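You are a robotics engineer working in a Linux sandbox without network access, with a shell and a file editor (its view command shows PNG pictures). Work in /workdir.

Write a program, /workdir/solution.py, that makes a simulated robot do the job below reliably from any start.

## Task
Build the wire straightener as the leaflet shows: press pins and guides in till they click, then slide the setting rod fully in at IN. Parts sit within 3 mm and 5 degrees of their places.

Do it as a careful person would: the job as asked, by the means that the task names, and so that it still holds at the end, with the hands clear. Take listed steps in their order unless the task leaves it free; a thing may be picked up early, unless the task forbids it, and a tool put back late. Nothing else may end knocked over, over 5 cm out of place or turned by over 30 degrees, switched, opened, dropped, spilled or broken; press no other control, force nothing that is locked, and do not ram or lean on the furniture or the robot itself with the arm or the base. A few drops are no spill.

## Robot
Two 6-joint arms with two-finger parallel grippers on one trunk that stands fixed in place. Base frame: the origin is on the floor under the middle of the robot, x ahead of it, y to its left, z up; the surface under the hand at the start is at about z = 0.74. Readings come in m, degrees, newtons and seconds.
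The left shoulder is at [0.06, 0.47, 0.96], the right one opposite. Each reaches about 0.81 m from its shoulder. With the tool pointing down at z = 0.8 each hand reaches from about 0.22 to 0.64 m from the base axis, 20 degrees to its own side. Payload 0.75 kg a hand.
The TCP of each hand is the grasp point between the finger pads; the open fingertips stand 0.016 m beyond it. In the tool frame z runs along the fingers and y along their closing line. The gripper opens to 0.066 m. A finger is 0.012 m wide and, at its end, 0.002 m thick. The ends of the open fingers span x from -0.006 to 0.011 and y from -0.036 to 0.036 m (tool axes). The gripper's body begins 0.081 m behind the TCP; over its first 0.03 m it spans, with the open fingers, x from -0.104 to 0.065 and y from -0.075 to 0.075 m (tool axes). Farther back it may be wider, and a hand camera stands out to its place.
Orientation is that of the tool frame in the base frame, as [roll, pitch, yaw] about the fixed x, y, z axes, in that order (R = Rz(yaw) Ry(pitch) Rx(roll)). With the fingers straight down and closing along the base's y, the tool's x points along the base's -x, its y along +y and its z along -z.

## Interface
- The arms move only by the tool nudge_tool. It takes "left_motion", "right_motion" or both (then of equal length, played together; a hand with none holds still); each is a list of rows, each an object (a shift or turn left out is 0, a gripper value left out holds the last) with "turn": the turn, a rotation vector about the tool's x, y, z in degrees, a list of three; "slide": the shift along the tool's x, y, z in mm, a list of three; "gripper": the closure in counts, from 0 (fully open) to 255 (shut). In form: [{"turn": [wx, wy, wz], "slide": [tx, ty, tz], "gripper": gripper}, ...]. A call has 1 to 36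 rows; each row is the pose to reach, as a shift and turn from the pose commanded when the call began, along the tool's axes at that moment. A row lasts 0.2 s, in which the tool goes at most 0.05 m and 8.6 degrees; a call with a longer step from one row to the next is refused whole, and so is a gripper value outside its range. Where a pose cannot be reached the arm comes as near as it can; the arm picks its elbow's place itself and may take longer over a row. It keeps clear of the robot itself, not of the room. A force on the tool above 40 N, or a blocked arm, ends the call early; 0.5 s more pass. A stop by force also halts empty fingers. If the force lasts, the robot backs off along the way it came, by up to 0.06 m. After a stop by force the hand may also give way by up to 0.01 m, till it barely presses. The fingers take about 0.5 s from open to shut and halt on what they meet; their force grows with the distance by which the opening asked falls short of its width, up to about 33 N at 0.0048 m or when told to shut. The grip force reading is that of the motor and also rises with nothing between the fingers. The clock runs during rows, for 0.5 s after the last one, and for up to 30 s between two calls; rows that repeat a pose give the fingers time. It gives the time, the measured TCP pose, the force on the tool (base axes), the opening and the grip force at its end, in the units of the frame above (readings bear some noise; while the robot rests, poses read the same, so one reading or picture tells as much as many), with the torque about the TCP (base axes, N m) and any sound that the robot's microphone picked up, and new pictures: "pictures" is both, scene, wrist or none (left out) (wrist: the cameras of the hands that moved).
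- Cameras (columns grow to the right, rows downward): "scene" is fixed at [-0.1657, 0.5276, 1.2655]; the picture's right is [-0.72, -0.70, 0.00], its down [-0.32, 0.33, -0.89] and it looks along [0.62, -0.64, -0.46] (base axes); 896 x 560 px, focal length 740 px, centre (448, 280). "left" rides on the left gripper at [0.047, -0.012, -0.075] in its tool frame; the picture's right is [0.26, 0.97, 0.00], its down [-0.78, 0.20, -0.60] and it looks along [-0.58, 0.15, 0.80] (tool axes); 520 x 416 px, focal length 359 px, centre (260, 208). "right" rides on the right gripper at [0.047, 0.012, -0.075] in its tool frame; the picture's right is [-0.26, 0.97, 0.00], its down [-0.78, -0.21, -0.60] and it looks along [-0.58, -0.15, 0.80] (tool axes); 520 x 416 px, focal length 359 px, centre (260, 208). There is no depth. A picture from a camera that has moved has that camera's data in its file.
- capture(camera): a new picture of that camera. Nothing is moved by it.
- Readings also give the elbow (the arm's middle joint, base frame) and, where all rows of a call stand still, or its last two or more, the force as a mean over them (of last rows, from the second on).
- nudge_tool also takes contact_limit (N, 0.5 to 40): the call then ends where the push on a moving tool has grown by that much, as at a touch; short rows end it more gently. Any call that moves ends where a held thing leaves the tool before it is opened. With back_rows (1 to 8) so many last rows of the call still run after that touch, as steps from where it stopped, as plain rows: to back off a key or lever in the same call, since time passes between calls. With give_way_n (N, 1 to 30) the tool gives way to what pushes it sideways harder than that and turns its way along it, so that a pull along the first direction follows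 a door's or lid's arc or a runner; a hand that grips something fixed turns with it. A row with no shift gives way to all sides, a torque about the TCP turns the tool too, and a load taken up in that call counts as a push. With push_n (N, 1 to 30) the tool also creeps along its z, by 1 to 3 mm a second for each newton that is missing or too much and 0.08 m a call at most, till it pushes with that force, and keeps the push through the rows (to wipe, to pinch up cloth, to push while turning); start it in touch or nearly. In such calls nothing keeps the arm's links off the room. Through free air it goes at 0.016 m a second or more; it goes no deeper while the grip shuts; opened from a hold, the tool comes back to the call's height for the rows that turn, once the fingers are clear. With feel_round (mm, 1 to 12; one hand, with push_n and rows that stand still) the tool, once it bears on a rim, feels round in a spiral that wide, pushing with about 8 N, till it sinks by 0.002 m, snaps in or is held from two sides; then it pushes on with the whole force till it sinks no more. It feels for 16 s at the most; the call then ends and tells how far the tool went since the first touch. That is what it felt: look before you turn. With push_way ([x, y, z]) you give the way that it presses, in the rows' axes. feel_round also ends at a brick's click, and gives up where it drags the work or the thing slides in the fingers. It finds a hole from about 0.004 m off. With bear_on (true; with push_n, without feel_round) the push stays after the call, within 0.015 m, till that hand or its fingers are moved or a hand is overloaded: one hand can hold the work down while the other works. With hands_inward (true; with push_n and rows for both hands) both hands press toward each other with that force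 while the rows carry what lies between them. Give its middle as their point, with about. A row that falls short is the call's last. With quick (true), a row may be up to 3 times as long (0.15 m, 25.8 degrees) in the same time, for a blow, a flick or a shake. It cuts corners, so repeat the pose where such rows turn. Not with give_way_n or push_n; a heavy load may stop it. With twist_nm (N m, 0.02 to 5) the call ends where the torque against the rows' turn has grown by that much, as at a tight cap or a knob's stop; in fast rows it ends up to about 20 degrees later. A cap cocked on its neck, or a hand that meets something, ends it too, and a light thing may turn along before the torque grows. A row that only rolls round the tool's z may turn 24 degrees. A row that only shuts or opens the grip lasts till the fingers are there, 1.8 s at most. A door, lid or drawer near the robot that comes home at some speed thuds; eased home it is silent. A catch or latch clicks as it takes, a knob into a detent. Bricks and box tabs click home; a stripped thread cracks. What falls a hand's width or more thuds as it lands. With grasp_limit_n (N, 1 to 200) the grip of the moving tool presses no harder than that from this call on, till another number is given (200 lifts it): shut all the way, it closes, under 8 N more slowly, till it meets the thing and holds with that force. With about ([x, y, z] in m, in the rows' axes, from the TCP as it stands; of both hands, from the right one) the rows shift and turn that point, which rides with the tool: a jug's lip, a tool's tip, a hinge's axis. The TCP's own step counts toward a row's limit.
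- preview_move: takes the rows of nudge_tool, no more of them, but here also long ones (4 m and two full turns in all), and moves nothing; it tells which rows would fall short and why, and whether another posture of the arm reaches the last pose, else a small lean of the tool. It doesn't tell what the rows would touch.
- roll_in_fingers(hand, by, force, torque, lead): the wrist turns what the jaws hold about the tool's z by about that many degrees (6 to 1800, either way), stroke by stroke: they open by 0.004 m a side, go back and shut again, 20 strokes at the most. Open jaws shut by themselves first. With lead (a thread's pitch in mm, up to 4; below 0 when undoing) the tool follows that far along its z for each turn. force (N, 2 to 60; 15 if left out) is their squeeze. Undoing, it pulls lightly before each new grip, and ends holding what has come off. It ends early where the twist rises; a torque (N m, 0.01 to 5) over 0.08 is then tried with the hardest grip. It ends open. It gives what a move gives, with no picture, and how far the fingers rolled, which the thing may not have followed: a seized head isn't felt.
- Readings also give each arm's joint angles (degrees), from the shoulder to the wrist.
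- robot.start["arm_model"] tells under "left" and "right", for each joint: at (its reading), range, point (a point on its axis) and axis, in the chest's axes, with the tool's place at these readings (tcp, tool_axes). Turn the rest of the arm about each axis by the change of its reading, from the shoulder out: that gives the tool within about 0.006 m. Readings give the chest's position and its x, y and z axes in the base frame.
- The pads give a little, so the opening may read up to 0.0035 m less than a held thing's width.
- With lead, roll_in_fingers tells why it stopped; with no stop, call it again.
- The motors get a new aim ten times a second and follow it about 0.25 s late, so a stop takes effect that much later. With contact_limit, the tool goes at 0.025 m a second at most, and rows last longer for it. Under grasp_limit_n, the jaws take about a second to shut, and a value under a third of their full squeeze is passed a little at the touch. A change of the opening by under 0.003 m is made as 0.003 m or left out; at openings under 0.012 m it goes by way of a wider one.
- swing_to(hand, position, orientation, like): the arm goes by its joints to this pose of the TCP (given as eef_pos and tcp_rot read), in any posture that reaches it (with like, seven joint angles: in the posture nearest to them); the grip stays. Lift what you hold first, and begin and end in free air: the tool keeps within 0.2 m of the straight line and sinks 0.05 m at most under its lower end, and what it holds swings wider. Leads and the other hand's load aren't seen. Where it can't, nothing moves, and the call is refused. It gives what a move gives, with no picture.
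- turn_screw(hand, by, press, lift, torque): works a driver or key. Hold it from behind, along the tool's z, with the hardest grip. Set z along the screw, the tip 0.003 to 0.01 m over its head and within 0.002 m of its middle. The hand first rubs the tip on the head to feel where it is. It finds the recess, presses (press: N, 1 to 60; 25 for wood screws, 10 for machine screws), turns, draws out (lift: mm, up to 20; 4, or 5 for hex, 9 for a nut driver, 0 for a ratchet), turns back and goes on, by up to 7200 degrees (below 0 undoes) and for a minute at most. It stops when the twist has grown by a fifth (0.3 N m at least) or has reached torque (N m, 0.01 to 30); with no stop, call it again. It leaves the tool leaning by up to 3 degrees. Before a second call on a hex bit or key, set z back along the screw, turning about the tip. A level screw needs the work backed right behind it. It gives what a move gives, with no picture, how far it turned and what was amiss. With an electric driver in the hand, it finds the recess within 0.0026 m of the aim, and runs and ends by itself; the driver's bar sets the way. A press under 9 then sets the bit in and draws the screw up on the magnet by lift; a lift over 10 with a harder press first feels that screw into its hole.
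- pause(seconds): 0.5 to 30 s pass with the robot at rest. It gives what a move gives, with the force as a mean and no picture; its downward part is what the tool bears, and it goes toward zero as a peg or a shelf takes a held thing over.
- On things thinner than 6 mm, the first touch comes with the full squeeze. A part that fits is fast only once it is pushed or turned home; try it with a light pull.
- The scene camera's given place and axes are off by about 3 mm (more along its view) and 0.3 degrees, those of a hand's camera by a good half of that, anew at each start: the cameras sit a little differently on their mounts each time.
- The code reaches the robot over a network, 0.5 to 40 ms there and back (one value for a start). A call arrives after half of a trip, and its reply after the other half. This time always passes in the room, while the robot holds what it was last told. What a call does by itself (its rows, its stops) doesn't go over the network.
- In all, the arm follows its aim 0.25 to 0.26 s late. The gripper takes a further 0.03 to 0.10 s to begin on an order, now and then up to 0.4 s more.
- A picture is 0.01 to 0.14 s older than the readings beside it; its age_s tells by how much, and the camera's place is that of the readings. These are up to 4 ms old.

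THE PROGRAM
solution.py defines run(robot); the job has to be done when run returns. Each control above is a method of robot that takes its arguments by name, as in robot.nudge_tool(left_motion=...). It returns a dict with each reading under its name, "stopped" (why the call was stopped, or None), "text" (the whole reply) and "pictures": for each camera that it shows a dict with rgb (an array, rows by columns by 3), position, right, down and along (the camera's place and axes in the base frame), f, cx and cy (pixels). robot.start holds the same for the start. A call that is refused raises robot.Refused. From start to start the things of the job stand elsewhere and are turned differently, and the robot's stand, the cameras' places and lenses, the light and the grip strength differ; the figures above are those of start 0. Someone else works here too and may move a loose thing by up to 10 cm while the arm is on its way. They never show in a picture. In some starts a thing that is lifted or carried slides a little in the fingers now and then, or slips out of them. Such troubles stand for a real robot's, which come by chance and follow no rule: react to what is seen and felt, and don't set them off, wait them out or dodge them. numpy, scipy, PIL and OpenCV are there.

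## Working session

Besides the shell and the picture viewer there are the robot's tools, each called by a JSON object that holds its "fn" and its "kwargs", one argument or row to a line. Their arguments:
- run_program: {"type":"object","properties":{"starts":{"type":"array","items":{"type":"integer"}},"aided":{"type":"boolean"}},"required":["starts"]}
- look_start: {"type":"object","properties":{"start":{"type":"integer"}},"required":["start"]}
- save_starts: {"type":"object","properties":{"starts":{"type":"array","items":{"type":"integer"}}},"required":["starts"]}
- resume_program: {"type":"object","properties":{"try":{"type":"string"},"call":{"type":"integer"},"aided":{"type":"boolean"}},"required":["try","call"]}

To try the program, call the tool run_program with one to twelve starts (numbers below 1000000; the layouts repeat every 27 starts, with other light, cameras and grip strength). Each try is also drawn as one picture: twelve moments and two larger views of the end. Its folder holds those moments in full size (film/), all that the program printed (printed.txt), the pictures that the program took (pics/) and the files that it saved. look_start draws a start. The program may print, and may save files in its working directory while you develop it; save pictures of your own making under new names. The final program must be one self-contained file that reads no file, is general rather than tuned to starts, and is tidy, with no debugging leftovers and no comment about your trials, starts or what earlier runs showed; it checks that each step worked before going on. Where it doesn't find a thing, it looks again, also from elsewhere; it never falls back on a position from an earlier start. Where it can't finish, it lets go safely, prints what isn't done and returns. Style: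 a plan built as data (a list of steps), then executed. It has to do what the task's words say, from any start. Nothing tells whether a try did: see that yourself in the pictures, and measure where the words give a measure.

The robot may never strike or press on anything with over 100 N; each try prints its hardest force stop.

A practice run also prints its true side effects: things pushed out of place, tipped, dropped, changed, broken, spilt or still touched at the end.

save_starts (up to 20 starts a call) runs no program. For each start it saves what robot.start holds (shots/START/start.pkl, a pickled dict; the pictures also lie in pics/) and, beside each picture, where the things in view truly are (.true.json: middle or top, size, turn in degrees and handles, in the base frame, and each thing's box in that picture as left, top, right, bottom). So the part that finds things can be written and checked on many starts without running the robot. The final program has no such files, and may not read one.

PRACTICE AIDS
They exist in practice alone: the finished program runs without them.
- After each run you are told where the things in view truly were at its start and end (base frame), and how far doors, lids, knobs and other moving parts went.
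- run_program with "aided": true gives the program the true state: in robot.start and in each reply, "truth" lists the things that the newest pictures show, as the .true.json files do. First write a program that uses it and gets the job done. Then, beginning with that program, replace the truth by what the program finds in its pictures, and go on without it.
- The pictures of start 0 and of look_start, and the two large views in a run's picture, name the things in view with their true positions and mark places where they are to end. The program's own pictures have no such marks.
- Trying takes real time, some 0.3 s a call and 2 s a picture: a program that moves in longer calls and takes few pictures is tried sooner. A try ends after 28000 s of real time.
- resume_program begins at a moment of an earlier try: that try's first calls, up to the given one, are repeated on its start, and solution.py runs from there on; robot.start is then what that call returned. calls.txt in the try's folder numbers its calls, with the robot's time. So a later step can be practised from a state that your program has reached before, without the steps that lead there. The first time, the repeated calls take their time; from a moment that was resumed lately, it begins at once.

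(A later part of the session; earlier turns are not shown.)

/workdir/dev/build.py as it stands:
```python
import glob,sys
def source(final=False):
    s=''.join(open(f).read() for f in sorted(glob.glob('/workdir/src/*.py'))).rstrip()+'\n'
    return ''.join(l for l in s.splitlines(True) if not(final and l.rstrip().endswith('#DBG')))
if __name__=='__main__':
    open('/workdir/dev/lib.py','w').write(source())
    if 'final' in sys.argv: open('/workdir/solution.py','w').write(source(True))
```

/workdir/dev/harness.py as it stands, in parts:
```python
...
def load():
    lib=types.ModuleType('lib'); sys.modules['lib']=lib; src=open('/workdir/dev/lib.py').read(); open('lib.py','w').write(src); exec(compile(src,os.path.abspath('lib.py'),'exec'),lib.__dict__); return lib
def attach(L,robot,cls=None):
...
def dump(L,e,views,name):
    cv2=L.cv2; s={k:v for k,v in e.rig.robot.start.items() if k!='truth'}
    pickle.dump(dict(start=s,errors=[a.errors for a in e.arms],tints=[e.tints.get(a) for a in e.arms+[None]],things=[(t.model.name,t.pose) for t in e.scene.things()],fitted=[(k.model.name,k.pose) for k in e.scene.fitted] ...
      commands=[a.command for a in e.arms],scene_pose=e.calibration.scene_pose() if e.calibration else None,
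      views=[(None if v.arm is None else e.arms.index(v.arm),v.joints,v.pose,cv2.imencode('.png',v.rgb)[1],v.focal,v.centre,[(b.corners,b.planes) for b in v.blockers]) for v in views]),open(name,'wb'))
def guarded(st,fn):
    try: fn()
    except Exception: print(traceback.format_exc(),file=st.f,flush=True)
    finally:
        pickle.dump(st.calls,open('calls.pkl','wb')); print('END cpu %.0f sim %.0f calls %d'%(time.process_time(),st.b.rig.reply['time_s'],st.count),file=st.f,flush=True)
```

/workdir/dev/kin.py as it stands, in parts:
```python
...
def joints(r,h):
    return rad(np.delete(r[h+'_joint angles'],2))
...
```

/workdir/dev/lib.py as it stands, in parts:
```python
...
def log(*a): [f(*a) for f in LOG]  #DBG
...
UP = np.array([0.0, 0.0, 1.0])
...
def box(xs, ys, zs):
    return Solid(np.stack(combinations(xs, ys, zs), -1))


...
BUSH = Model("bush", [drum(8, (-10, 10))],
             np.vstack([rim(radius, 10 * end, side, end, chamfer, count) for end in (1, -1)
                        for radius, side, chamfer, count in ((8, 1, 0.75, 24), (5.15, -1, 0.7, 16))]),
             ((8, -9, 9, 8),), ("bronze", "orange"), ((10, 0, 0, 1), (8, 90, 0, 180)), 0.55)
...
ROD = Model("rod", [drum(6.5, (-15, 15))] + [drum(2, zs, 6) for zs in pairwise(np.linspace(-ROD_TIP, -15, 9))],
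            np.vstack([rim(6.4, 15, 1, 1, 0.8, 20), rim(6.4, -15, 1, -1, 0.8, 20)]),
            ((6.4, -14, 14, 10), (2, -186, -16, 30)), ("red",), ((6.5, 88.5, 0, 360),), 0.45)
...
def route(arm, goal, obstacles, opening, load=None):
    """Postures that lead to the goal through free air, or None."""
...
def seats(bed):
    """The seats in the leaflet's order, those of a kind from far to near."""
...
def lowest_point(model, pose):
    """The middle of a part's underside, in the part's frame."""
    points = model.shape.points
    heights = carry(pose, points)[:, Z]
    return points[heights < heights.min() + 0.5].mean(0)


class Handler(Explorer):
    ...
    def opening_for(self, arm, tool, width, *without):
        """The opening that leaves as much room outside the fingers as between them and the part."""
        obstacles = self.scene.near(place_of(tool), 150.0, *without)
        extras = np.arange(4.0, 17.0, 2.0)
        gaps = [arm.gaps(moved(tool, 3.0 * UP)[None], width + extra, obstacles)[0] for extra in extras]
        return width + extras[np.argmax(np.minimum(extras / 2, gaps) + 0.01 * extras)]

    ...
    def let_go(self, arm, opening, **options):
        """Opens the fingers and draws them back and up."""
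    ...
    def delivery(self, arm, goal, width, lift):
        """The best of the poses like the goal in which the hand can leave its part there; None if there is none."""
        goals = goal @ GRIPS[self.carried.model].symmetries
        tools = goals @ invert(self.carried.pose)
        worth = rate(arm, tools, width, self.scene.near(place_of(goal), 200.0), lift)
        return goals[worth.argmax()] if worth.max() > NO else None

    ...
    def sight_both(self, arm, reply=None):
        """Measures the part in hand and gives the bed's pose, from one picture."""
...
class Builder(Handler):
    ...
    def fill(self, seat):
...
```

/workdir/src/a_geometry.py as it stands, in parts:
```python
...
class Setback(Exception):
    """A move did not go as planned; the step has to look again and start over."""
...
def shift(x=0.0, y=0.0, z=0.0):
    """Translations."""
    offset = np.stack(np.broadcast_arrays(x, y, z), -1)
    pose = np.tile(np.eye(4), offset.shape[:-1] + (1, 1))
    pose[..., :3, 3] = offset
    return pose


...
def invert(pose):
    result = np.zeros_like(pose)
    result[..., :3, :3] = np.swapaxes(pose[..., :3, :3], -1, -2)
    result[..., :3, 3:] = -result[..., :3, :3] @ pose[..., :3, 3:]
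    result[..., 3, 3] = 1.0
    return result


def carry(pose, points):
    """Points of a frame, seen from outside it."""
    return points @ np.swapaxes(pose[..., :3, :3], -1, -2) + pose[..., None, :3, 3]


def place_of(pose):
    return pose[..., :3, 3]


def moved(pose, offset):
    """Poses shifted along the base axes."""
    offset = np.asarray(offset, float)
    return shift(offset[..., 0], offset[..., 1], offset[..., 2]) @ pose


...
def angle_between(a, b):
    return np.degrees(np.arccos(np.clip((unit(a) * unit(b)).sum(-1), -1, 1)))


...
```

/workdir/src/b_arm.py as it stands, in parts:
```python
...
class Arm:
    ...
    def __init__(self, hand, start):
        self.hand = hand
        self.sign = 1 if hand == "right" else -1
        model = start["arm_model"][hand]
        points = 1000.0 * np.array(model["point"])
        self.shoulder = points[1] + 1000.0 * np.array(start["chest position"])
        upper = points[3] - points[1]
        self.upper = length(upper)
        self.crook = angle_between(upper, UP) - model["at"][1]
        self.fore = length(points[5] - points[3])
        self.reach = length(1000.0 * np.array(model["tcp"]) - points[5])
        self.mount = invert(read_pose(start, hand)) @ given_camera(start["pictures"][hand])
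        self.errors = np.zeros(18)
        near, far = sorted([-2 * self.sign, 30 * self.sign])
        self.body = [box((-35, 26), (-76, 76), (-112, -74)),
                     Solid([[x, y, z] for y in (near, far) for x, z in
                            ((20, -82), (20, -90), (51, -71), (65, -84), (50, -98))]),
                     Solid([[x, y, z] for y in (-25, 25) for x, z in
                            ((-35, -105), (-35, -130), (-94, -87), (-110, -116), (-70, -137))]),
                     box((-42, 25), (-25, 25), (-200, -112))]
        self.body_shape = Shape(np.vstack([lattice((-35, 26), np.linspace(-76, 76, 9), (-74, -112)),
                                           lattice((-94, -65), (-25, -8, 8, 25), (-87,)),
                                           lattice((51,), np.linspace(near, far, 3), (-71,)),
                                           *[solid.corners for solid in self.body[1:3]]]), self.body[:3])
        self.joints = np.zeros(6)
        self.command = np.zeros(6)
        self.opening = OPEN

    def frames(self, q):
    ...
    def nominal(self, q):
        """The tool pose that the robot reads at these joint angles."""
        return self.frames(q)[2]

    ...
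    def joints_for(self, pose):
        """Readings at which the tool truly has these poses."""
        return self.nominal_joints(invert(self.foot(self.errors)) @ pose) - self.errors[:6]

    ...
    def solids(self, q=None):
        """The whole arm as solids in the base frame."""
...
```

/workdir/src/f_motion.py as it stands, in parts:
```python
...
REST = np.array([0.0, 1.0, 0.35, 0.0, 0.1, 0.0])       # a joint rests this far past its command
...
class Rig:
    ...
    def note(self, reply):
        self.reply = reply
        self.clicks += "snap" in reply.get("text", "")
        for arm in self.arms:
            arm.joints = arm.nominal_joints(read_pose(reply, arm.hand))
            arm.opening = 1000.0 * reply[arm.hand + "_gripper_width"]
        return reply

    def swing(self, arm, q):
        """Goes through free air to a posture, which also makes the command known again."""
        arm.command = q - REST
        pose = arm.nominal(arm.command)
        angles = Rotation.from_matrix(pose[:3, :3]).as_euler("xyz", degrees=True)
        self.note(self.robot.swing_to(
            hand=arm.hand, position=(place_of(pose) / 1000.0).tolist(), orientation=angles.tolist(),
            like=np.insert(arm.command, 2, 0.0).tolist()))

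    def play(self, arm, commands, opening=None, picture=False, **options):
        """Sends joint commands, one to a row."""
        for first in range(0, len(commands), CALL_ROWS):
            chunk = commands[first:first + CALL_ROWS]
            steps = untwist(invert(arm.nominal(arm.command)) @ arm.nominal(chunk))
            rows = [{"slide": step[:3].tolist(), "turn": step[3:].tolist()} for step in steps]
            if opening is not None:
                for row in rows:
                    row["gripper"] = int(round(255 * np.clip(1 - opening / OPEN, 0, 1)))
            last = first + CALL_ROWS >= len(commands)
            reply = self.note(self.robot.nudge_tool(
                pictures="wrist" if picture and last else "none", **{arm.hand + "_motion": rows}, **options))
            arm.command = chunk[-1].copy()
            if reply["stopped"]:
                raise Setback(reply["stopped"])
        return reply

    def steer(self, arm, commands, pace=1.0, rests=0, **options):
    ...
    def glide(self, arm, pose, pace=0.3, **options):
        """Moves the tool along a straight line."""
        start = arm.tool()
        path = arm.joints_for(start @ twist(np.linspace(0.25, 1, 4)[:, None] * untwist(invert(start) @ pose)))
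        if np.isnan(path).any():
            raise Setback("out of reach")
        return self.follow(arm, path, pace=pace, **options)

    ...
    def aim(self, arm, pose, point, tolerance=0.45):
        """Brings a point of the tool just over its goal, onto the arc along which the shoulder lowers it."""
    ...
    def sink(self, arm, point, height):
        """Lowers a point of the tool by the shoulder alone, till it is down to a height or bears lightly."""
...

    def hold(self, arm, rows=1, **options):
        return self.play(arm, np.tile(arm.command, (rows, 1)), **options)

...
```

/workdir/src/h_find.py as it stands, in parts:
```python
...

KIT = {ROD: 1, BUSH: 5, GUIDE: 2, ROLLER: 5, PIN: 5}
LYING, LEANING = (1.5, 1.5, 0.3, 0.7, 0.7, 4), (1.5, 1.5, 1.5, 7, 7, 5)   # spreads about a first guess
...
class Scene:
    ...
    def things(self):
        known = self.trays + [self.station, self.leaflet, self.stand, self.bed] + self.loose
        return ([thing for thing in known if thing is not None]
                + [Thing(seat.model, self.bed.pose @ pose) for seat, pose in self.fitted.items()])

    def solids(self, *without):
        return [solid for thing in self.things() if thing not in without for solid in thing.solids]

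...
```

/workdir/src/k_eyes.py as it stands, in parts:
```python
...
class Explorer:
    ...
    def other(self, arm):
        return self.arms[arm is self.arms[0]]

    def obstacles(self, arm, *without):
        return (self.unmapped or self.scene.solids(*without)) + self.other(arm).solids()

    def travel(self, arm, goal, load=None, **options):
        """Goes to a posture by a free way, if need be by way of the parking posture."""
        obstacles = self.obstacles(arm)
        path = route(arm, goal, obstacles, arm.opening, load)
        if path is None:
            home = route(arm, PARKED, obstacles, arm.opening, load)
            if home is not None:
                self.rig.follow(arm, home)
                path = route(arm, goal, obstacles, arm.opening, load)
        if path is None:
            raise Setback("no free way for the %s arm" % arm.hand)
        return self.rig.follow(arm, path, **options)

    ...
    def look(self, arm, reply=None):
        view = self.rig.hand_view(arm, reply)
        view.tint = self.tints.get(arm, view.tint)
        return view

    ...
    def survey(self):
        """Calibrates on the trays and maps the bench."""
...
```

```bash
cd /workdir; python - <<'E'
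import re
p='src/f_motion.py'; s=open(p).read()
s=s.replace('''        arm.command = q - REST
        pose = arm.nominal(arm.command)
        angles = Rotation.from_matrix(pose[:3, :3]).as_euler("xyz", degrees=True)
        self.note(self.robot.swing_to(
            hand=arm.hand, position=(place_of(pose) / 1000.0).tolist(), orientation=angles.tolist(),
            like=np.insert(arm.command, 2, 0.0).tolist()))
''','''        pose = arm.nominal(q - REST)
        angles = Rotation.from_matrix(pose[:3, :3]).as_euler("xyz", degrees=True)
        self.note(self.robot.swing_to(
            hand=arm.hand, position=(place_of(pose) / 1000.0).tolist(), orientation=angles.tolist(),
            like=np.insert(q - REST, 2, 0.0).tolist()))
        arm.command, arm.sure = q - REST, True
''')
s=s.replace('''            if reply["stopped"]:
                raise Setback(reply["stopped"])
        return reply
''','''            trouble = reply["stopped"] or "out of reach" in reply["text"] and "the arm cannot reach there"
            if trouble or "push_n" in options:
                arm.command, arm.sure = arm.joints.copy(), False
            if trouble and "push_n" not in options:
                raise Setback(trouble)
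        return reply
''')
s=s.replace('''    def hold(self, arm''','''    def bear(self, arm, way, force, rows=2, **options):
        """Lets the robot push along a way with a force."""
        way = way @ arm.nominal(arm.command)[:3, :3]
        reply = self.hold(arm, rows, push_n=force, push_way=way.tolist(), **options)
        log('    BEAR', force, options, '|'.join(l for l in reply['text'].split('\\n') if 'eef' not in l and 'joint' not in l and 'elbow' not in l and 'chest' not in l and 'tcp_rot' not in l and not l.startswith('left' if arm.hand == 'right' else 'right')))  #DBG
        return reply

    def hold(self, arm''')
open(p,'w').write(s)
p='src/b_arm.py'; s=open(p).read()
s=s.replace('''        self.command = np.zeros(6)
''','''        self.command = np.zeros(6)
        self.sure = False   # whether the command is known, and not just guessed
''')
open(p,'w').write(s)
p='src/k_eyes.py'; s=open(p).read()
s=s.replace('''        obstacles = self.obstacles(arm)
        path = route(arm, goal, obstacles, arm.opening, load)
        if path is None:
            home''','''        obstacles = self.obstacles(arm)
        if not arm.sure:
            q, c = arm.joints, arm.command  #DBG
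            self.rig.swing(arm, arm.joints)
            log('    RESYNC lag', 10 * (q - c), 'moved', 10 * (arm.joints - q))  #DBG
        path = route(arm, goal, obstacles, arm.opening, load)
        if path is None:
            home''')
s=s.replace('''        return (self.unmapped or self.scene.solids(*without)) + self.other(arm).solids()''','''        return (self.unmapped or self.scene.solids(*without)) + self.other(arm).solids()''')
open(p,'w').write(s)
p='src/h_find.py'; s=open(p).read()
s=s.replace('''        return [solid for thing in self.things() if thing not in without for solid in thing.solids]''','''        return [solid for thing in self.things() if thing not in without for solid in thing.solids] + [TRUNK]''')
s=s.replace('''KIT = {ROD''','''TRUNK = box((-200, 183), (-700, 700), (600, 858))   # the robot keeps its hands out of here
KIT = {ROD''')
open(p,'w').write(s)
E
cat > dev/x1.py <<'E'
import sys; sys.path.insert(0,'/workdir/dev')
import harness
def run(robot):
    L=harness.load(); globals().update({k:v for k,v in L.__dict__.items() if k!='run' and not k.startswith('__')})
    class B(L.Builder):
        count=0
        def set_in(self, move, seat):
            arm, model = move.arm, seat.model; self.count+=1
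            goal = self.delivery(arm, move.goal @ shift(z=seat.short), move.width, seat.depth + 20.0)
            if goal is None: raise Setback("slid")
            mouth = shift(z=seat.depth - seat.short) @ invert(self.scene.bed.pose) @ goal
            foot = lowest_point(model, mouth)
            above = moved(self.scene.bed.pose @ mouth @ invert(self.carried.pose), 18.0 * UP)
            bed = self.sight_both(arm, self.travel(arm, arm.joints_for(above), self.load(), picture=True, rests=1))
            for attempt in range(3):
                if not arm.sure: self.rig.swing(arm,arm.joints)
                self.rig.glide(arm, moved(bed @ mouth @ invert(self.carried.pose), 4.0 * UP), 0.15)
                bed = self.sight_both(arm)
                point = carry(self.carried.pose, foot[None])[0]
                tool = bed @ mouth @ invert(self.carried.pose); G=carry(tool, point[None])[0]
                self.rig.aim(arm, tool, point, 1.0)
                if self.count%2: self.rig.sink(arm, point, G[Z] - 2.6)
                log('  BEFORE', model.name, self.count%2, arm.point(point) - G, 'tilt %.0f' % angle_between(tool[:3, Z], -UP), 't %.1f'%self.rig.reply['time_s'])
                if arm.point(point)[Z]>G[Z]-2.6 or model is not BUSH:
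                    self.rig.bear(arm,-UP,8.0,feel_round=3.0)
                log('  LANDED', arm.point(point) - G)
                before=self.carried.pose; bed = self.sight_both(arm)
                offset = carry(invert(bed), arm.point(carry(self.carried.pose, foot[None])[0])[None])[0] - carry(mouth, foot[None])[0]
                log('  SEEN', (bed[:3, :3] @ offset))
                if min(offset[Z],arm.point(point)[Z]-G[Z])<-2.4: break
                self.rig.glide(arm, moved(arm.tool(), 15.0 * UP), 0.15)
            else: raise Setback("the %s does not go in" % model.name)
            left = seat.depth - seat.short + arm.point(point)[Z]-G[Z]
            if left > 2.5:
                self.rig.bear(arm,-UP,6.0,rows=15); log('  down', arm.point(point) - G)
            return self.look(arm, self.let_go(arm, self.opening_for(arm, arm.tool(), move.width), picture=True))
        def press(self,arm,seat,bed,height):
            if not arm.sure: self.rig.swing(arm,arm.joints)
            return super().press(arm,seat,bed,height)
    st=harness.attach(L,robot,B); b=st.b
    def job():
        b.survey(); S=L.seats(b.scene.bed.pose)
        for k in (0,1,5,6,10,11,15,16):
            try: b.fill(S[k])
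            except Setback as s:
                log('FAILED',s)
                if b.carried: break
        harness.dump(L,b,[],'end.pkl')
    harness.guarded(st,job)
E
cp dev/x1.py solution.py; python dev/build.py; grep -n "find_furniture\|self.solids()" src/h_find.py; python -c "
import sys; sys.path.insert(0,'dev'); import lib"
```

```text
92:    def find_furniture(self, model, views, offset, reach, yaws):
95:        others = self.solids()
```

{"fn": "run_program", "kwargs": {
  "starts": [6,13,2,9,7,20]
}}

```text
start 6: the program ran to its end; ended at 184 s after 88 calls; force stops 0; side effects: straightener roller0 is still touched; picture: runs/016_start6/film.png
truly, at the start (base frame, m): orange straightener bed middle [0.54, 0.045, 0.751], turned -90.0 degrees; long bronze bush middle [0.412, 0.329, 0.75], turned -137.0 degrees; white grooved roller middle [0.56, 0.244, 0.763], turned -8.0 degrees; long bronze bush middle [0.481, 0.105, 0.75], turned -25.0 degrees; white grooved roller middle [0.63, 0.12, 0.747], turned 105.0 degrees; long bronze bush middle [0.428, 0.142, 0.75], turned -141.0 degrees; white grooved roller middle [0.634, 0.206, 0.763], turned -149.0 degrees; long bronze bush middle [0.542, 0.33, 0.748], turned 9.0 degrees; white grooved roller middle [0.503, 0.181, 0.763], turned 115.0 degrees; long bronze bush middle [0.349, 0.33, 0.75], turned -172.0 degrees; white grooved roller middle [0.634, 0.326, 0.747], turned 19.0 degrees; red-handled setting rod middle [0.394, 0.043, 0.77], turned 180.0 degrees; steel axle pin middle [0.317, -0.011, 0.749], turned 28.0 degrees; steel axle pin middle [0.336, -0.14, 0.749], turned -83.0 degrees; steel axle pin middle [0.483, -0.135, 0.764], turned 43.0 degrees; steel axle pin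 middle [0.471, -0.2, 0.764], turned -85.0 degrees
truly, at the end (base frame, m): orange straightener bed middle [0.54, 0.045, 0.751], turned -90.0 degrees; long bronze bush middle [0.557, 0.095, 0.768], turned 167.0 degrees; white grooved roller middle [0.556, 0.097, 0.806], turned -61.0 degrees; long bronze bush middle [0.559, 0.041, 0.768], turned -81.0 degrees; white grooved roller middle [0.63, 0.12, 0.747], turned 105.0 degrees; long bronze bush middle [0.428, 0.142, 0.75], turned -141.0 degrees; white grooved roller middle [0.634, 0.206, 0.763], turned -149.0 degrees; white grooved roller middle [0.503, 0.181, 0.763], turned 115.0 degrees; long bronze bush middle [0.349, 0.33, 0.75], turned -172.0 degrees; red-handled setting rod middle [0.394, 0.043, 0.77], turned 180.0 degrees; steel axle pin middle [0.317, -0.011, 0.749], turned 28.0 degrees; steel axle pin middle [0.336, -0.14, 0.749], turned -83.0 degrees; steel axle pin middle [0.471, -0.2, 0.764], turned -85.0 degrees; steel axle pin middle [0.477, -0.034, 0.749], turned -8.0 degrees; blue kit board middle [0.49, 0.235, 0.748], turned -90.0 degrees; blue kit board middle [0.395, 0.035, 0.756], turned -90.0 degrees

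start 13: the program ran to its end; ended at 333 s after 159 calls; force stops 0; side effects: straightener pin4 is still touched; picture: runs/016_start13/film.png
truly, at the start (base frame, m): orange straightener bed middle [0.496, -0.001, 0.751], turned -85.0 degrees; long bronze bush middle [0.271, 0.289, 0.75], turned -106.0 degrees; white grooved roller middle [0.32, 0.27, 0.747], turned -167.0 degrees; long bronze bush middle [0.452, 0.208, 0.766], turned 25.0 degrees; white grooved roller middle [0.619, 0.238, 0.747], turned -173.0 degrees; long bronze bush middle [0.283, -0.081, 0.75], turned 144.0 degrees; white grooved roller middle [0.554, 0.162, 0.763], turned -10.0 degrees; long bronze bush middle [0.376, 0.084, 0.75], turned 82.0 degrees; white grooved roller middle [0.271, 0.028, 0.747], turned -131.0 degrees; long bronze bush middle [0.266, 0.108, 0.75], turned 157.0 degrees; white grooved roller middle [0.565, 0.268, 0.757], turned -1.0 degrees; red-handled setting rod middle [0.344, -0.007, 0.77], turned -180.0 degrees; steel axle pin middle [0.332, -0.162, 0.764], turned 158.0 degrees; steel axle pin middle [0.311, -0.302, 0.749], turned -122.0 degrees; steel axle pin middle [0.394, -0.162, 0.764], turned 53.0 degrees; steel axle pin middle [0.45, -0.31, 0.749], turned -5.0 degrees
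truly, at the end (base frame, m): orange straightener bed middle [0.495, 0.001, 0.751], turned -85.0 degrees; long bronze bush middle [0.271, 0.289, 0.75], turned -106.0 degrees; white grooved roller middle [0.32, 0.27, 0.747], turned -167.0 degrees; long bronze bush middle [0.452, 0.208, 0.766], turned 25.0 degrees; white grooved roller middle [0.564, 0.018, 0.757], turned 95.0 degrees; long bronze bush middle [0.517, -0.047, 0.768], turned -37.0 degrees; white grooved roller middle [0.554, 0.162, 0.763], turned -10.0 degrees; long bronze bush middle [0.376, 0.084, 0.75], turned 82.0 degrees; white grooved roller middle [0.515, 0.0, 0.769], turned -76.0 degrees; long bronze bush middle [0.562, 0.018, 0.756], turned 95.0 degrees; white grooved roller middle [0.517, -0.048, 0.769], turned 151.0 degrees; red-handled setting rod middle [0.344, -0.007, 0.77], turned -180.0 degrees; steel axle pin middle [0.311, -0.302, 0.749], turned -122.0 degrees; steel axle pin middle [0.45, -0.31, 0.749], turned -5.0 degrees; steel axle pin middle [0.515, -0.048, 0.798], turned 109.0 degrees; brass wire guide middle [0.588, -0.149, 0.746], turned 80.0 degrees

start 2: the program ran to its end; ended at 578 s after 318 calls; force stops 0; side effects: none; picture: runs/016_start2/film.png
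truly, at the start (base frame, m): orange straightener bed middle [0.49, -0.055, 0.751], turned -90.0 degrees; long bronze bush middle [0.281, 0.032, 0.75], turned -20.0 degrees; white grooved roller middle [0.569, 0.22, 0.747], turned -98.0 degrees; long bronze bush middle [0.281, 0.235, 0.75], turned -69.0 degrees; white grooved roller middle [0.337, 0.166, 0.763], turned 159.0 degrees; long bronze bush middle [0.608, 0.048, 0.75], turned -91.0 degrees; white grooved roller middle [0.482, 0.162, 0.763], turned -165.0 degrees; long bronze bush middle [0.338, 0.232, 0.75], turned 32.0 degrees; white grooved roller middle [0.273, 0.183, 0.755], turned 68.0 degrees; long bronze bush middle [0.403, -0.129, 0.75], turned -2.0 degrees; white grooved roller middle [0.565, 0.029, 0.747], turned -91.0 degrees; red-handled setting rod middle [0.351, -0.052, 0.77], turned 178.0 degrees; steel axle pin middle [0.283, -0.154, 0.749], turned 64.0 degrees; steel axle pin middle [0.317, -0.344, 0.749], turned 98.0 degrees; steel axle pin middle [0.394, -0.212, 0.764], turned 53.0 degrees; steel axle pin middle [0.382, -0.353, 0.749], turned -43.0 degrees
truly, at the end (base frame, m): orange straightener bed middle [0.488, -0.051, 0.751], turned -89.0 degrees; long bronze bush middle [0.505, -0.051, 0.768], turned -129.0 degrees; white grooved roller middle [0.569, 0.22, 0.747], turned -98.0 degrees; long bronze bush middle [0.281, 0.235, 0.75], turned -69.0 degrees; white grooved roller middle [0.505, -0.052, 0.769], turned -156.0 degrees; white grooved roller middle [0.482, 0.162, 0.763], turned -165.0 degrees; long bronze bush middle [0.338, 0.232, 0.75], turned 32.0 degrees; white grooved roller middle [0.505, -0.102, 0.769], turned -165.0 degrees; long bronze bush middle [0.505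, -0.101, 0.768], turned 115.0 degrees; white grooved roller middle [0.565, 0.029, 0.747], turned -91.0 degrees; red-handled setting rod middle [0.351, -0.052, 0.77], turned 178.0 degrees; steel axle pin middle [0.283, -0.154, 0.749], turned 64.0 degrees; steel axle pin middle [0.505, -0.051, 0.769], turned -87.0 degrees; steel axle pin middle [0.506, -0.101, 0.768], turned 5.0 degrees; steel axle pin middle [0.382, -0.353, 0.749], turned -43.0 degrees; steel axle pin middle [0.42, -0.168, 0.749], turned 129.0 degrees

start 9: the program ran to its end; ended at 245 s after 107 calls; force stops 0; side effects: none; picture: runs/016_start9/film.png
truly, at the start (base frame, m): orange straightener bed middle [0.54, -0.005, 0.751], turned -90.0 degrees; long bronze bush middle [0.535, 0.283, 0.75], turned 180.0 degrees; white grooved roller middle [0.617, 0.102, 0.747], turned 92.0 degrees; long bronze bush middle [0.318, -0.042, 0.75], turned -128.0 degrees; white grooved roller middle [0.339, 0.281, 0.747], turned 104.0 degrees; long bronze bush middle [0.469, 0.147, 0.766], turned 156.0 degrees; white grooved roller middle [0.343, 0.193, 0.763], turned 18.0 degrees; long bronze bush middle [0.634, -0.063, 0.75], turned 172.0 degrees; white grooved roller middle [0.634, 0.281, 0.747], turned 75.0 degrees; long bronze bush middle [0.511, -0.12, 0.75], turned -12.0 degrees; white grooved roller middle [0.332, 0.092, 0.747], turned -176.0 degrees; red-handled setting rod middle [0.394, -0.007, 0.77], turned 180.0 degrees; steel axle pin middle [0.322, -0.176, 0.749], turned 92.0 degrees; steel axle pin middle [0.404, -0.303, 0.749], turned 46.0 degrees; steel axle pin middle [0.463, -0.12, 0.749], turned -10.0 degrees; steel axle pin middle [0.444, -0.228, 0.764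], turned -75.0 degrees
truly, at the end (base frame, m): orange straightener bed middle [0.537, -0.002, 0.751], turned -89.0 degrees; long bronze bush middle [0.554, -0.002, 0.768], turned -140.0 degrees; white grooved roller middle [0.554, -0.002, 0.769], turned -2.0 degrees; long bronze bush middle [0.634, -0.063, 0.75], turned 172.0 degrees; long bronze bush middle [0.511, -0.12, 0.75], turned -12.0 degrees; white grooved roller middle [0.556, -0.052, 0.769], turned -170.0 degrees; red-handled setting rod middle [0.394, -0.007, 0.77], turned 180.0 degrees; steel axle pin middle [0.322, -0.176, 0.749], turned 92.0 degrees; steel axle pin middle [0.404, -0.303, 0.749], turned 46.0 degrees; steel axle pin middle [0.463, -0.12, 0.749], turned -10.0 degrees; steel axle pin middle [0.444, -0.228, 0.764], turned -75.0 degrees; brass wire guide middle [0.496, -0.256, 0.762], turned -147.0 degrees; blue kit board middle [0.395, -0.015, 0.756], turned -90.0 degrees; wire straightener leaflet middle [0.766, 0.001, 0.873], turned -91.0 degrees; blue kit board middle [0.475, -0.195, 0.748], turned -90.0 degrees; red timer cam middle [0.368, -0.388, 0.762], turned -101.0 degrees

start 7: the program ran to its end; ended at 172 s after 74 calls; force stops 0; side effects: straightener bush2 is still touched; picture: runs/016_start7/film.png
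truly, at the start (base frame, m): orange straightener bed middle [0.552, 0.145, 0.751], turned -89.0 degrees; long bronze bush middle [0.482, 0.223, 0.75], turned 76.0 degrees; white grooved roller middle [0.617, 0.448, 0.747], turned 69.0 degrees; long bronze bush middle [0.319, 0.211, 0.75], turned 47.0 degrees; white grooved roller middle [0.642, 0.167, 0.747], turned 131.0 degrees; long bronze bush middle [0.492, 0.298, 0.766], turned -10.0 degrees; white grooved roller middle [0.298, 0.422, 0.757], turned -133.0 degrees; long bronze bush middle [0.697, 0.404, 0.75], turned -107.0 degrees; white grooved roller middle [0.45, 0.063, 0.747], turned 98.0 degrees; long bronze bush middle [0.592, 0.272, 0.748], turned 8.0 degrees; white grooved roller middle [0.627, 0.389, 0.757], turned -88.0 degrees; red-handled setting rod middle [0.382, 0.163, 0.77], turned 174.0 degrees; steel axle pin middle [0.323, 0.023, 0.749], turned 18.0 degrees; steel axle pin middle [0.384, -0.137, 0.749], turned 0.0 degrees; steel axle pin middle [0.444, -0.012, 0.764], turned 53.0 degrees; steel axle pin middle [0.568, -0.15, 0.749], turned 173.0 degrees
truly, at the end (base frame, m): orange straightener bed middle [0.552, 0.145, 0.751], turned -89.0 degrees; long bronze bush middle [0.482, 0.223, 0.75], turned 76.0 degrees; white grooved roller middle [0.617, 0.448, 0.747], turned 69.0 degrees; long bronze bush middle [0.319, 0.211, 0.75], turned 47.0 degrees; white grooved roller middle [0.642, 0.167, 0.747], turned 131.0 degrees; long bronze bush middle [0.569, 0.096, 0.771], turned 48.0 degrees; white grooved roller middle [0.298, 0.422, 0.757], turned -133.0 degrees; long bronze bush middle [0.697, 0.404, 0.75], turned -107.0 degrees; white grooved roller middle [0.45, 0.063, 0.747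], turned 98.0 degrees; long bronze bush middle [0.592, 0.272, 0.748], turned 8.0 degrees; white grooved roller middle [0.627, 0.389, 0.757], turned -88.0 degrees; red-handled setting rod middle [0.382, 0.163, 0.77], turned 174.0 degrees; steel axle pin middle [0.384, -0.137, 0.749], turned 0.0 degrees; steel axle pin middle [0.444, -0.012, 0.764], turned 53.0 degrees; steel axle pin middle [0.568, -0.15, 0.749], turned 173.0 degrees; steel axle pin middle [0.506, -0.012, 0.764], turned -120.0 degrees

start 20: the program ran to its end; ended at 491 s after 262 calls; force stops 0; side effects: none; picture: runs/016_start20/film.png
truly, at the start (base frame, m): orange straightener bed middle [0.54, -0.155, 0.751], turned -90.0 degrees; long bronze bush middle [0.53, -0.039, 0.75], turned 74.0 degrees; white grooved roller middle [0.5, 0.127, 0.747], turned 3.0 degrees; long bronze bush middle [0.652, -0.087, 0.75], turned -130.0 degrees; white grooved roller middle [0.414, 0.129, 0.747], turned -131.0 degrees; long bronze bush middle [0.382, -0.027, 0.766], turned 3.0 degrees; white grooved roller middle [0.381, 0.069, 0.763], turned -79.0 degrees; long bronze bush middle [0.369, 0.008, 0.766], turned -34.0 degrees; white grooved roller middle [0.523, 0.053, 0.763], turned 117.0 degrees; long bronze bush middle [0.454, 0.013, 0.766], turned 164.0 degrees; white grooved roller middle [0.604, 0.097, 0.763], turned 7.0 degrees; red-handled setting rod middle [0.387, -0.157, 0.77], turned -174.0 degrees; steel axle pin middle [0.329, -0.225, 0.749], turned -88.0 degrees; steel axle pin middle [0.395, -0.448, 0.749], turned -119.0 degrees; steel axle pin middle [0.444, -0.312, 0.764], turned 53.0 degrees; steel axle pin middle [0.586, -0.445, 0.749], turned 79.0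 degrees
truly, at the end (base frame, m): orange straightener bed middle [0.54, -0.155, 0.751], turned -90.0 degrees; long bronze bush middle [0.53, -0.039, 0.75], turned 74.0 degrees; white grooved roller middle [0.5, 0.127, 0.747], turned 3.0 degrees; long bronze bush middle [0.652, -0.087, 0.75], turned -130.0 degrees; white grooved roller middle [0.557, -0.205, 0.769], turned -144.0 degrees; long bronze bush middle [0.558, -0.155, 0.768], turned -118.0 degrees; white grooved roller middle [0.558, -0.155, 0.769], turned 53.0 degrees; long bronze bush middle [0.454, 0.013, 0.766], turned 164.0 degrees; white grooved roller middle [0.604, 0.097, 0.763], turned 7.0 degrees; red-handled setting rod middle [0.387, -0.157, 0.77], turned -174.0 degrees; steel axle pin middle [0.329, -0.225, 0.749], turned -88.0 degrees; steel axle pin middle [0.395, -0.448, 0.749], turned -119.0 degrees; steel axle pin middle [0.557, -0.205, 0.768], turned 160.0 degrees; steel axle pin middle [0.586, -0.445, 0.749], turned 79.0 degrees; steel axle pin middle [0.467, -0.233, 0.749], turned -11.0 degrees; brass wire guide middle [0.54, -0.234, 0.765], turned -90.0 degrees
```

```bash
cd /workdir; for s in 6 7; do echo == $s; grep -E "MOVE|LANDED|SEEN|CHECK|down|DONE|SETBACK|MISSING|STOPPED|heard|BEFORE|BEAR|RESYNC|FAILED|Error|press" runs/016_start$s/log.txt | cut -c1-420; done
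```

```text
== 6
MOVE bush [-50.   17.2] left [414.5 328.  750. ] final worth 19.3 tilt 15
  BEFORE bush 1 [ 0.3  0.1 -3.2] tilt 14 t 106.1
  LANDED [ 0.3  0.1 -3.2]
  SEEN [-0.3 -0.1 -3.5]
  CHECK bush [-0.2 -0.1 -0.4  0.2 -0.  -0. ] 0.67 54
DONE bush -0.37 0
MOVE bush [ 0.  17.2] left [483.5 103.7 749.9] final worth 18.8 tilt 30
  BEFORE bush 0 [ 0.6 -1.4  3.8] tilt 15 t 138.5
    BEAR 8.00 {'feel_round': 3.0} time_s: 156.4|left_ft_force: [14.2, -12.9, 8.0]|left_mean force: [0.51, -1.06, 9.71]|left_ft_torque: [-0.01, 0.17, 0.05]|left_gripper_width: 0.0151|left_finger_force: 22.0|the left tool went since the first touch: [-0.0001, -0.0001, -0.0013]
  LANDED [ 3.  -4.7 -2.6]
  SEEN [ 3.2 -4.5 -2. ]
  CHECK bush [-0.3  0.8 -1.2 -0.9 -0.4  0. ] 0.47 58
DONE bush -1.21 0
MOVE roller [-50.   17.2] left [562.3 242.4 763.7] final worth 15.9 tilt 16
    RESYNC lag [-1.2 26.1 -1.  -2.3 12.  -6.9] moved [-0.1 -0.2  1.6  0.4 -2.3 -0.3]
SETBACK the bed is not where it was
FAILED the bed is not where it was
== 7
MOVE bush [50.  17.2] left [489.6 293.9 765.6] final worth 19.0 tilt 27
  BEFORE bush 1 [ 1.1 -0.5  0.9] tilt 40 t 102.1
    BEAR 8.00 {'feel_round': 3.0} time_s: 118.8|left_ft_force: [-6.5, 4.6, 11.9]|left_mean force: [-2.38, 2.53, 10.44]|left_ft_torque: [-0.07, -0.05, 0.02]|left_gripper_width: 0.0147|left_finger_force: 32.0|the left tool went since the first touch: [-0.0006, 0.0009, -0.0005]
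  LANDED [0.7 0.2 0.1]
  SEEN [-0.1  0.9  1. ]
  BEFORE bush 1 [ 1.1 -0.3  1. ] tilt 42 t 128.2
      [STOPPED stopped in row 2 (left hand): it sank and bears again, or is held from two sides; the commanded pose is now the measured one]
    BEAR 8.00 {'feel_round': 3.0} time_s: 141.8|left_ft_force: [-3.2, 3.0, 3.8]|left_mean force: [-2.14, 2.68, 10.48]|left_ft_torque: [-0.01, -0.06, 0.09]|left_gripper_width: 0.0147|left_finger_force: 31.8|the left tool went since the first touch: [-0.0031, 0.0035, -0.0026]|stopped in row 2 (left hand): it sank and bears again, or is held from two sides; the commanded pose is now the measured one
  LANDED [-1.8  3.1 -1.7]
  SEEN [-1.6  2.5 -1.4]
  BEFORE bush 1 [0.4 0.2 1.1] tilt 41 t 153.1
    BEAR 8.00 {'feel_round': 3.0} time_s: 169.8|left_ft_force: [-10.9, 7.5, 17.2]|left_mean force: [-0.31, 1.2, 10.37]|left_ft_torque: [-0.06, -0.05, 0.09]|left_gripper_width: 0.0147|left_finger_force: 31.7|the left tool went since the first touch: [-0.0026, 0.0023, -0.0029]
  LANDED [-1.4  2.3 -2. ]
  SEEN [-1.5  1.8 -2.1]
SETBACK the bush does not go in
FAILED the bush does not go in
```

```bash
cd /workdir; for s in 2 20; do echo == $s; grep -E "MOVE|LANDED|SEEN|CHECK|down|DONE|SETBACK|MISSING|STOPPED|heard|BEFORE|BEAR|RESYNC|FAILED|Error|press" runs/016_start$s/log.txt | grep -v "STOPPED stopped in row 2" | sed -E 's/(left|right)_(ft_force|ft_torque|gripper_width|finger_force)[^|]*\|//g; s/; the commanded pose is now the measured one//; s/the (left|right) tool went since the first touch/went/; s/stopped in row . \((left|right) hand\)//; s/..feel_round.: 3.0.//' | cut -c1-200; done
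```

```text
== 2
MOVE bush [50.  17.2] right [ 404.1 -129.2  750. ] final worth 19.8 tilt 5
  BEFORE bush 1 [ 0.4 -0.  -4.1] tilt 3 t 117.2
  LANDED [ 0.4 -0.  -4.1]
  SEEN [-0.1  0.1 -3.7]
  CHECK bush [-0.1  0.4  0.3 -0.1 -0.7 -0. ] 0.80 71
DONE bush 0.33 0
MOVE bush [ 0.  17.2] right [281.9  31.9 750.1] final worth 19.4 tilt 15
  BEFORE bush 0 [0.7 0.3 3.4] tilt 15 t 150.1
    BEAR 8.00  time_s: 169.0|right_mean force: [0.82, 0.73, 8.99]|went: [-0.0014, -0.002, -0.0002]
  LANDED [5.3 4.2 0.2]
  SEEN [6.  3.9 0.9]
  BEFORE bush 0 [1.2 0.4 1.9] tilt 15 t 174.7
    BEAR 8.00  time_s: 185.8|right_mean force: [0.22, 0.6, 9.44]|went: [-0.0021, -0.0013, -0.004]|: it sank and bears again, or is held from two sides
  LANDED [ 0.6  0.7 -3.8]
  SEEN [-0.4  0.3 -3.6]
  CHECK bush [ 0.4  0.3  0.9 -0.5  0.4 -0. ] 0.60 40
DONE bush 0.95 0
MOVE roller [50.  17.2] left [274.  183.3 754.4] final worth 15.0 tilt 16
    RESYNC lag [-2.1 10.   3.8 -0.6 -6.9 -0. ] moved [ 0.   0.2  0.8 -0.5  0.4  0.4]
  BEFORE roller 1 [ 0.3  0.2 -1.8] tilt 46 t 219.7
    BEAR 8.00  time_s: 223.2|left_mean force: [-0.24, 1.07, 7.72]|went: [0.0001, -0.0004, -0.014]|: it sank and bears again, or is held from two sides
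  LANDED [  1.2  -0.5 -16.1]
  SEEN [  0.7  -0.5 -16. ]
  CHECK roller [ 0.  -0.1 -0.2  1.4 -0.6 -0. ] 0.80 69
DONE roller -0.15 0
MOVE roller [ 0.  17.2] left [338.1 165.9 763.3] final worth 14.0 tilt 40
    RESYNC lag [-1.  11.8  2.4 -2.  -5.4  1.1] moved [ -0.1   0.1  -0.6 -10.    1.4   9.5]
  BEFORE roller 0 [ 0.5 -1.1  2.6] tilt 41 t 246.7
    BEAR 8.00  time_s: 265.3|left_mean force: [1.44, -2.88, 9.52]|went: [-0.0031, 0.0057, -0.0003]
  LANDED [ -1.5   3.7 -16.6]
  SEEN [  0.6  -0.6 -16.1]
  CHECK roller [-0.3  0.9 -0.1 -0.1 -1.   0. ] 0.74 59
DONE roller -0.09 0
MOVE pin [50.  17.2] right [ 394.9 -212.2  764. ] final worth 19.8 tilt 5
    RESYNC lag [ -8.   40.4  -5.1 -13.7  13.3   4.1] moved [-0.2 -0.8  1.2  7.  -1.6 -8.3]
  BEFORE pin 1 [-0.4 -0.5 -3.6] tilt 6 t 299.3
    BEAR 8.00  time_s: 302.3|right_mean force: [-0.53, -0.7, 5.0]|went: [0.0001, 0.0005, -0.0064]|: it sank and bears again, or is held from two sides
  LANDED [  0.6   0.4 -21.4]
  SEEN [  0.1  -1.  -20.1]
    BEAR 6.00 {} time_s: 306.2|right_mean force: [1.97, 1.4, 8.18]|right_finger_force: 33.2
  down [  1.    1.1 -21.8]
  CHECK pin [ 0.2 -0.3  9.   0.2  0.7 -0. ] 0.81 34
    press 5 [ 1.7 -0.4  0. ] [8.0, 6.0, 7.5] 0
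    press 9 [ 1.7 -1.3 -0.1] [0.1, 0.7, 8.7] 0
    press 13 [ 1.4 -1.5 -0.6] [7.6, 4.9, 14.0] 0
    press 17 [ 0.5 -3.3 -3.9] [-0.3, 0.3, 13.9] 0
      [heard: snap]
    press 21 [  0.7  -1.7 -10.1] [5.7, 6.3, 15.1] 1
  CHECK pin [ 0.3 -0.2 -2.5  0.7  0.9 -0. ] 0.81 36
DONE pin -2.48 1
MOVE pin [ 0.  17.2] right [ 318.2 -344.2  748.5] final worth 18.0 tilt 29
  BEFORE pin 0 [1.  1.1 1.8] tilt 49 t 358.2
    BEAR 8.00  time_s: 361.5|right_mean force: [-7.63, -5.22, 5.14]|went: [0.0004, 0.0012, -0.0058]|: it sank and bears again, or is held from two sides
  LANDED [  0.3   2.5 -20. ]
  SEEN [  0.1   0.7 -19. ]
    BEAR 6.00 {} time_s: 365.3|right_mean force: [-7.28, -5.36, 7.57]|right_finger_force: 33.2
  down [  0.8   4.3 -20.3]
  CHECK pin [-0.1 -0.  12.1  0.4 -0.7  0. ] 0.80 51
    press 5 [ 0.4 -3.5 -1.4] [-0.5, -1.1, 9.5] 0
    press 9 [ 0.7 -7.  -2.9] [-2.5, -0.3, 15.6] 0
  CHECK pin [-0.8 -0.6  1.4  0.8 -2.7 -0. ] 0.55 45
    press 5 [-0.4 -1.5  0.2] [3.8, 3.5, 7.2] 0
      [heard: snap]
    press 9 [-0.6 -2.2 -0.4] [-0.4, 3.6, 12.0] 1
  CHECK pin [-0.1 -0.2  0.   0.5 -0.6 -0. ] 0.67 34
DONE pin 0.03 1
MOVE guide [79.  0.] right [ 485.3 -292.3  761.7] final worth 12.0 tilt 30
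  BEFORE guide 1 [-0.1  1.2 -3.2] tilt 56 t 427.0
      [heard: snap]
    BEAR 8.00  time_s: 436.6|right_mean force: [-0.17, -0.95, 9.56]|went: [-0.0004, -0.0011, -0.0033]|heard: snap|: it sank and bears again, or is held from two sides
  LANDED [ -0.    0.9 -10.1]
  SEEN [ -1.9  -5.7 -11.8]
  CHECK guide [ 0.2  0.2  0.8 -0.2  1.   0.3] 0.73 59
DONE guide 0.76 1
MOVE guide [-79.   0.] right [ 566.1 -195.9  748.7] [ 523.4 -245.3  764.8] worth 16.9 tilt 0
    RESYNC lag [ 2.6  8.5 -2.7  0.6 -1.5  1.5] moved [-0.  -0.3  0.7  0.6 -0.3 -2.2]
MOVE guide [-79.   0.] right [ 522.9 -245.   765.3] final worth 15.7 tilt 49
  BEFORE guide 0 [0.5 1.  1.4] tilt 41 t 497.5
    BEAR 8.00  time_s: 516.2|right_mean force: [-0.32, 0.53, 8.86]|went: [-0.0004, -0.0004, -0.0006]
  LANDED [4.3 7.6 0.7]
  SEEN [4.6 7.9 0.3]
  BEFORE guide 0 [0.  1.2 3.3] tilt 41 t 522.6
    BEAR 8.00  time_s: 540.8|right_mean force: [-0.49, 0.41, 9.11]|went: [-0.0011, -0.0011, -0.0006]
  LANDED [3.2 5.1 1.5]
  SEEN [2.3 4.9 1.4]
  BEFORE guide 0 [0.2 1.2 2.1] tilt 42 t 546.8
    BEAR 8.00  time_s: 553.7|right_mean force: [-4.09, -4.6, 8.81]|went: [-0.0009, -0.0013, -0.008]|: it sank and bears again, or is held from two sides
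  LANDED [ 0.2  0.4 -6.9]
  SEEN [ 0.6  0.3 -8.1]
  CHECK guide [ 0.2  0.1  1.1  1.2 -0.8  0.3] 0.77 38
    press 5 [-2.2  1.   1.5] [1.6, 2.5, 8.5] 0
    press 9 [-2.3  0.8  1.4] [6.2, 6.9, 12.6] 0
    press 13 [-2.5  0.5  1.4] [2.9, 0.7, 17.6] 0
    press 17 [-2.2  0.3  0.8] [8.0, 5.3, 23.5] 0
      [heard: snap]
    press 21 [-2.3 -0.1  0.1] [7.6, 2.2, 30.0] 1
  CHECK guide [ 0.3 -0.  -0.5  0.6 -0.7  0.4] 0.54 66
DONE guide -0.48 1
== 20
MOVE bush [50.  17.2] right [380.5 -28.6 765.9] final worth 20.0 tilt 1
  BEFORE bush 1 [ 0.3 -1.  -3.3] tilt 0 t 107.3
  LANDED [ 0.3 -1.  -3.3]
  SEEN [-1.   0.7 -5.4]
  CHECK bush [ 0.2 -0.2  0.1 -0.3 -0.5 -0. ] 0.77 71
DONE bush 0.11 0
MOVE bush [ 0.  17.2] right [367.3   6.3 765.8] final worth 19.6 tilt 10
  BEFORE bush 0 [ 0.4 -0.1  3.2] tilt 11 t 132.7
    BEAR 8.00  time_s: 151.7|right_mean force: [0.97, 0.4, 9.1]|went: [0.0015, 0.0022, -0.0003]
  LANDED [ 9.8 10.3 -0.3]
  SEEN [ 9.6 10.4 -0.4]
  BEFORE bush 0 [1.  1.1 5.9] tilt 13 t 160.6
    BEAR 8.00  time_s: 179.7|right_mean force: [1.16, 0.65, 9.18]|went: [-0.0008, 0.0002, -0.0001]
  LANDED [ 8.1  5.8 -0.4]
  SEEN [ 8.   5.6 -0.5]
  BEFORE bush 0 [0.8 0.4 2.5] tilt 13 t 185.4
    BEAR 8.00  time_s: 203.0|right_mean force: [-3.45, -2.94, 9.9]|went: [-0.0001, -0.0005, -0.0029]
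  LANDED [ 1.   0.2 -4.8]
  SEEN [ 2.2 -0.3 -5.7]
  CHECK bush [-0.2  0.1 -0.2 -0.  -0.6 -0. ] 0.72 69
DONE bush -0.21 0
MOVE roller [50.  17.2] right [379.3  67.3 763.1] final worth 14.8 tilt 20
    RESYNC lag [ 3.  24.5 -0.2  2.1 -0.3 -1.2] moved [-0.2 -0.1  0.4  0.8  0.3 -0.5]
  BEFORE roller 1 [-1.7 -1.4 -4.6] tilt 19 t 241.1
    BEAR 8.00  time_s: 259.0|right_mean force: [0.67, 0.23, 9.77]|went: [0.001, 0.0005, -0.0008]
  LANDED [  1.    0.1 -16.2]
  SEEN [  0.8  -0.1 -15. ]
  CHECK roller [ 0.2  0.2  1.3 -0.2  0.3  0. ] 0.83 69
DONE roller 1.28 0
MOVE roller [ 0.  17.2] right [521.2  51.8 763.3] final worth 13.0 tilt 46
    RESYNC lag [-2.9 19.8  5.2 -4.5 -0.1 14.7] moved [ 0.1  0.3 -1.   1.6  1.2 -0.2]
  BEFORE roller 0 [1.1 1.4 3. ] tilt 46 t 285.2
    BEAR 8.00  time_s: 293.4|right_mean force: [-5.14, -3.42, 9.11]|went: [-0.0023, -0.0014, -0.0159]|: it sank and bears again, or is held from two sides
  LANDED [  0.7   0.1 -15.5]
  SEEN [  1.9  -0.9 -16.2]
  CHECK roller [-0.3  0.2  0.1  1.2  0.3 -0. ] 0.75 74
DONE roller 0.08 0
MOVE pin [50.  17.2] right [ 442.5 -313.2  763.8] final worth 20.0 tilt 0
    RESYNC lag [-1.8  8.8  2.2 -1.4 -3.9 -1.7] moved [-0.1 -0.6  1.1  1.9 -1.1  0.1]
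  BEFORE pin 1 [-1.8 -1.6 -5.8] tilt 4 t 330.0
    BEAR 8.00  time_s: 332.9|right_mean force: [-4.9, -3.0, 5.06]|went: [0.0002, 0.0002, -0.0065]|: it sank and bears again, or is held from two sides
  LANDED [ -0.6  -1.  -20.3]
  SEEN [ -0.4  -1.  -19.4]
    BEAR 6.00 {} time_s: 336.6|right_mean force: [1.11, 0.79, 8.02]|right_finger_force: 33.1
  down [ -0.5  -0.4 -20.9]
  CHECK pin [ 0.2  0.1  9.2 -0.2  0.1  0. ] 0.83 46
    press 5 [1.2 1.1 0.4] [-0.6, -0.2, 6.6] 0
    press 9 [0.2 0.4 0.5] [-8.3, -4.6, 8.7] 0
    press 13 [0.1 0.5 0.2] [-3.1, -1.9, 12.2] 0
    press 17 [-1.3 -0.2 -5.6] [-1.4, -0.3, 12.6] 0
      [heard: snap]
    press 21 [-0.6 -0.1 -9.8] [7.3, 3.4, 18.3] 1
  CHECK pin [ 0.5 -0.2 -1.6  0.8  0.7  0.1] 0.66 50
DONE pin -1.64 1
MOVE pin [ 0.  17.2] right [ 327.4 -225.6  748.1] final worth 19.0 tilt 54
SETBACK no free way for the right arm
FAILED no free way for the right arm
MOVE guide [79.  0.] right [ 546.5 -383.3  761.5] final worth 13.1 tilt 45
  BEFORE guide 0 [-0.1  0.2  1.5] tilt 44 t 389.7
      [heard: snap]
    BEAR 8.00  time_s: 402.2|right_mean force: [-2.03, -2.21, 9.59]|went: [-0.0003, -0.0003, -0.002]|heard: snap|: it sank and bears again, or is held from two sides
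  LANDED [ 0.5 -0.2 -9.1]
  SEEN [-0.3 -7.2 -9. ]
  CHECK guide [ 0.3  0.3  1.3 -0.3  1.4  0.5] 0.67 71
DONE guide 1.26 1
MOVE guide [-79.   0.] right [ 606.7 -268.4  745.8] [ 540.8 -336.4  762. ] worth 15.9 tilt 0
    RESYNC lag [ 1.4  7.9 -0.1  3.5 -1.  -2.4] moved [ 0.1 -0.1 -0.2 -1.5  0.3  0.3]
MOVE guide [-79.   0.] right [ 539.8 -336.6  762.5] final worth 14.6 tilt 43
  BEFORE guide 1 [ 0.3  0.2 -2.6] tilt 44 t 458.5
    BEAR 8.00  time_s: 466.5|right_mean force: [-5.33, -4.14, 9.91]|went: [0.0005, -0.0001, -0.0055]|: it sank and bears again, or is held from two sides
  LANDED [ 0.4  0.1 -8.9]
  SEEN [-0.3 -4.  -7.7]
  CHECK guide [ 0.4  0.1  1.5 -0.4  1.8  0.5] 0.75 71
    press 5 [ 0.6 -1.   0.6] [1.7, 3.3, 8.1] 0
    press 9 [ 0.1 -1.8  0.4] [-1.7, 1.9, 13.4] 0
    press 13 [-0.1 -2.6  0.1] [9.7, 7.0, 16.4] 0
      [heard: snap]
    press 17 [-0.8 -3.1 -0.7] [5.3, 7.3, 20.0] 1
  CHECK guide [ 0.3  0.1  0.5 -0.3  1.3 -0.2] 0.72 60
DONE guide 0.52 1
```

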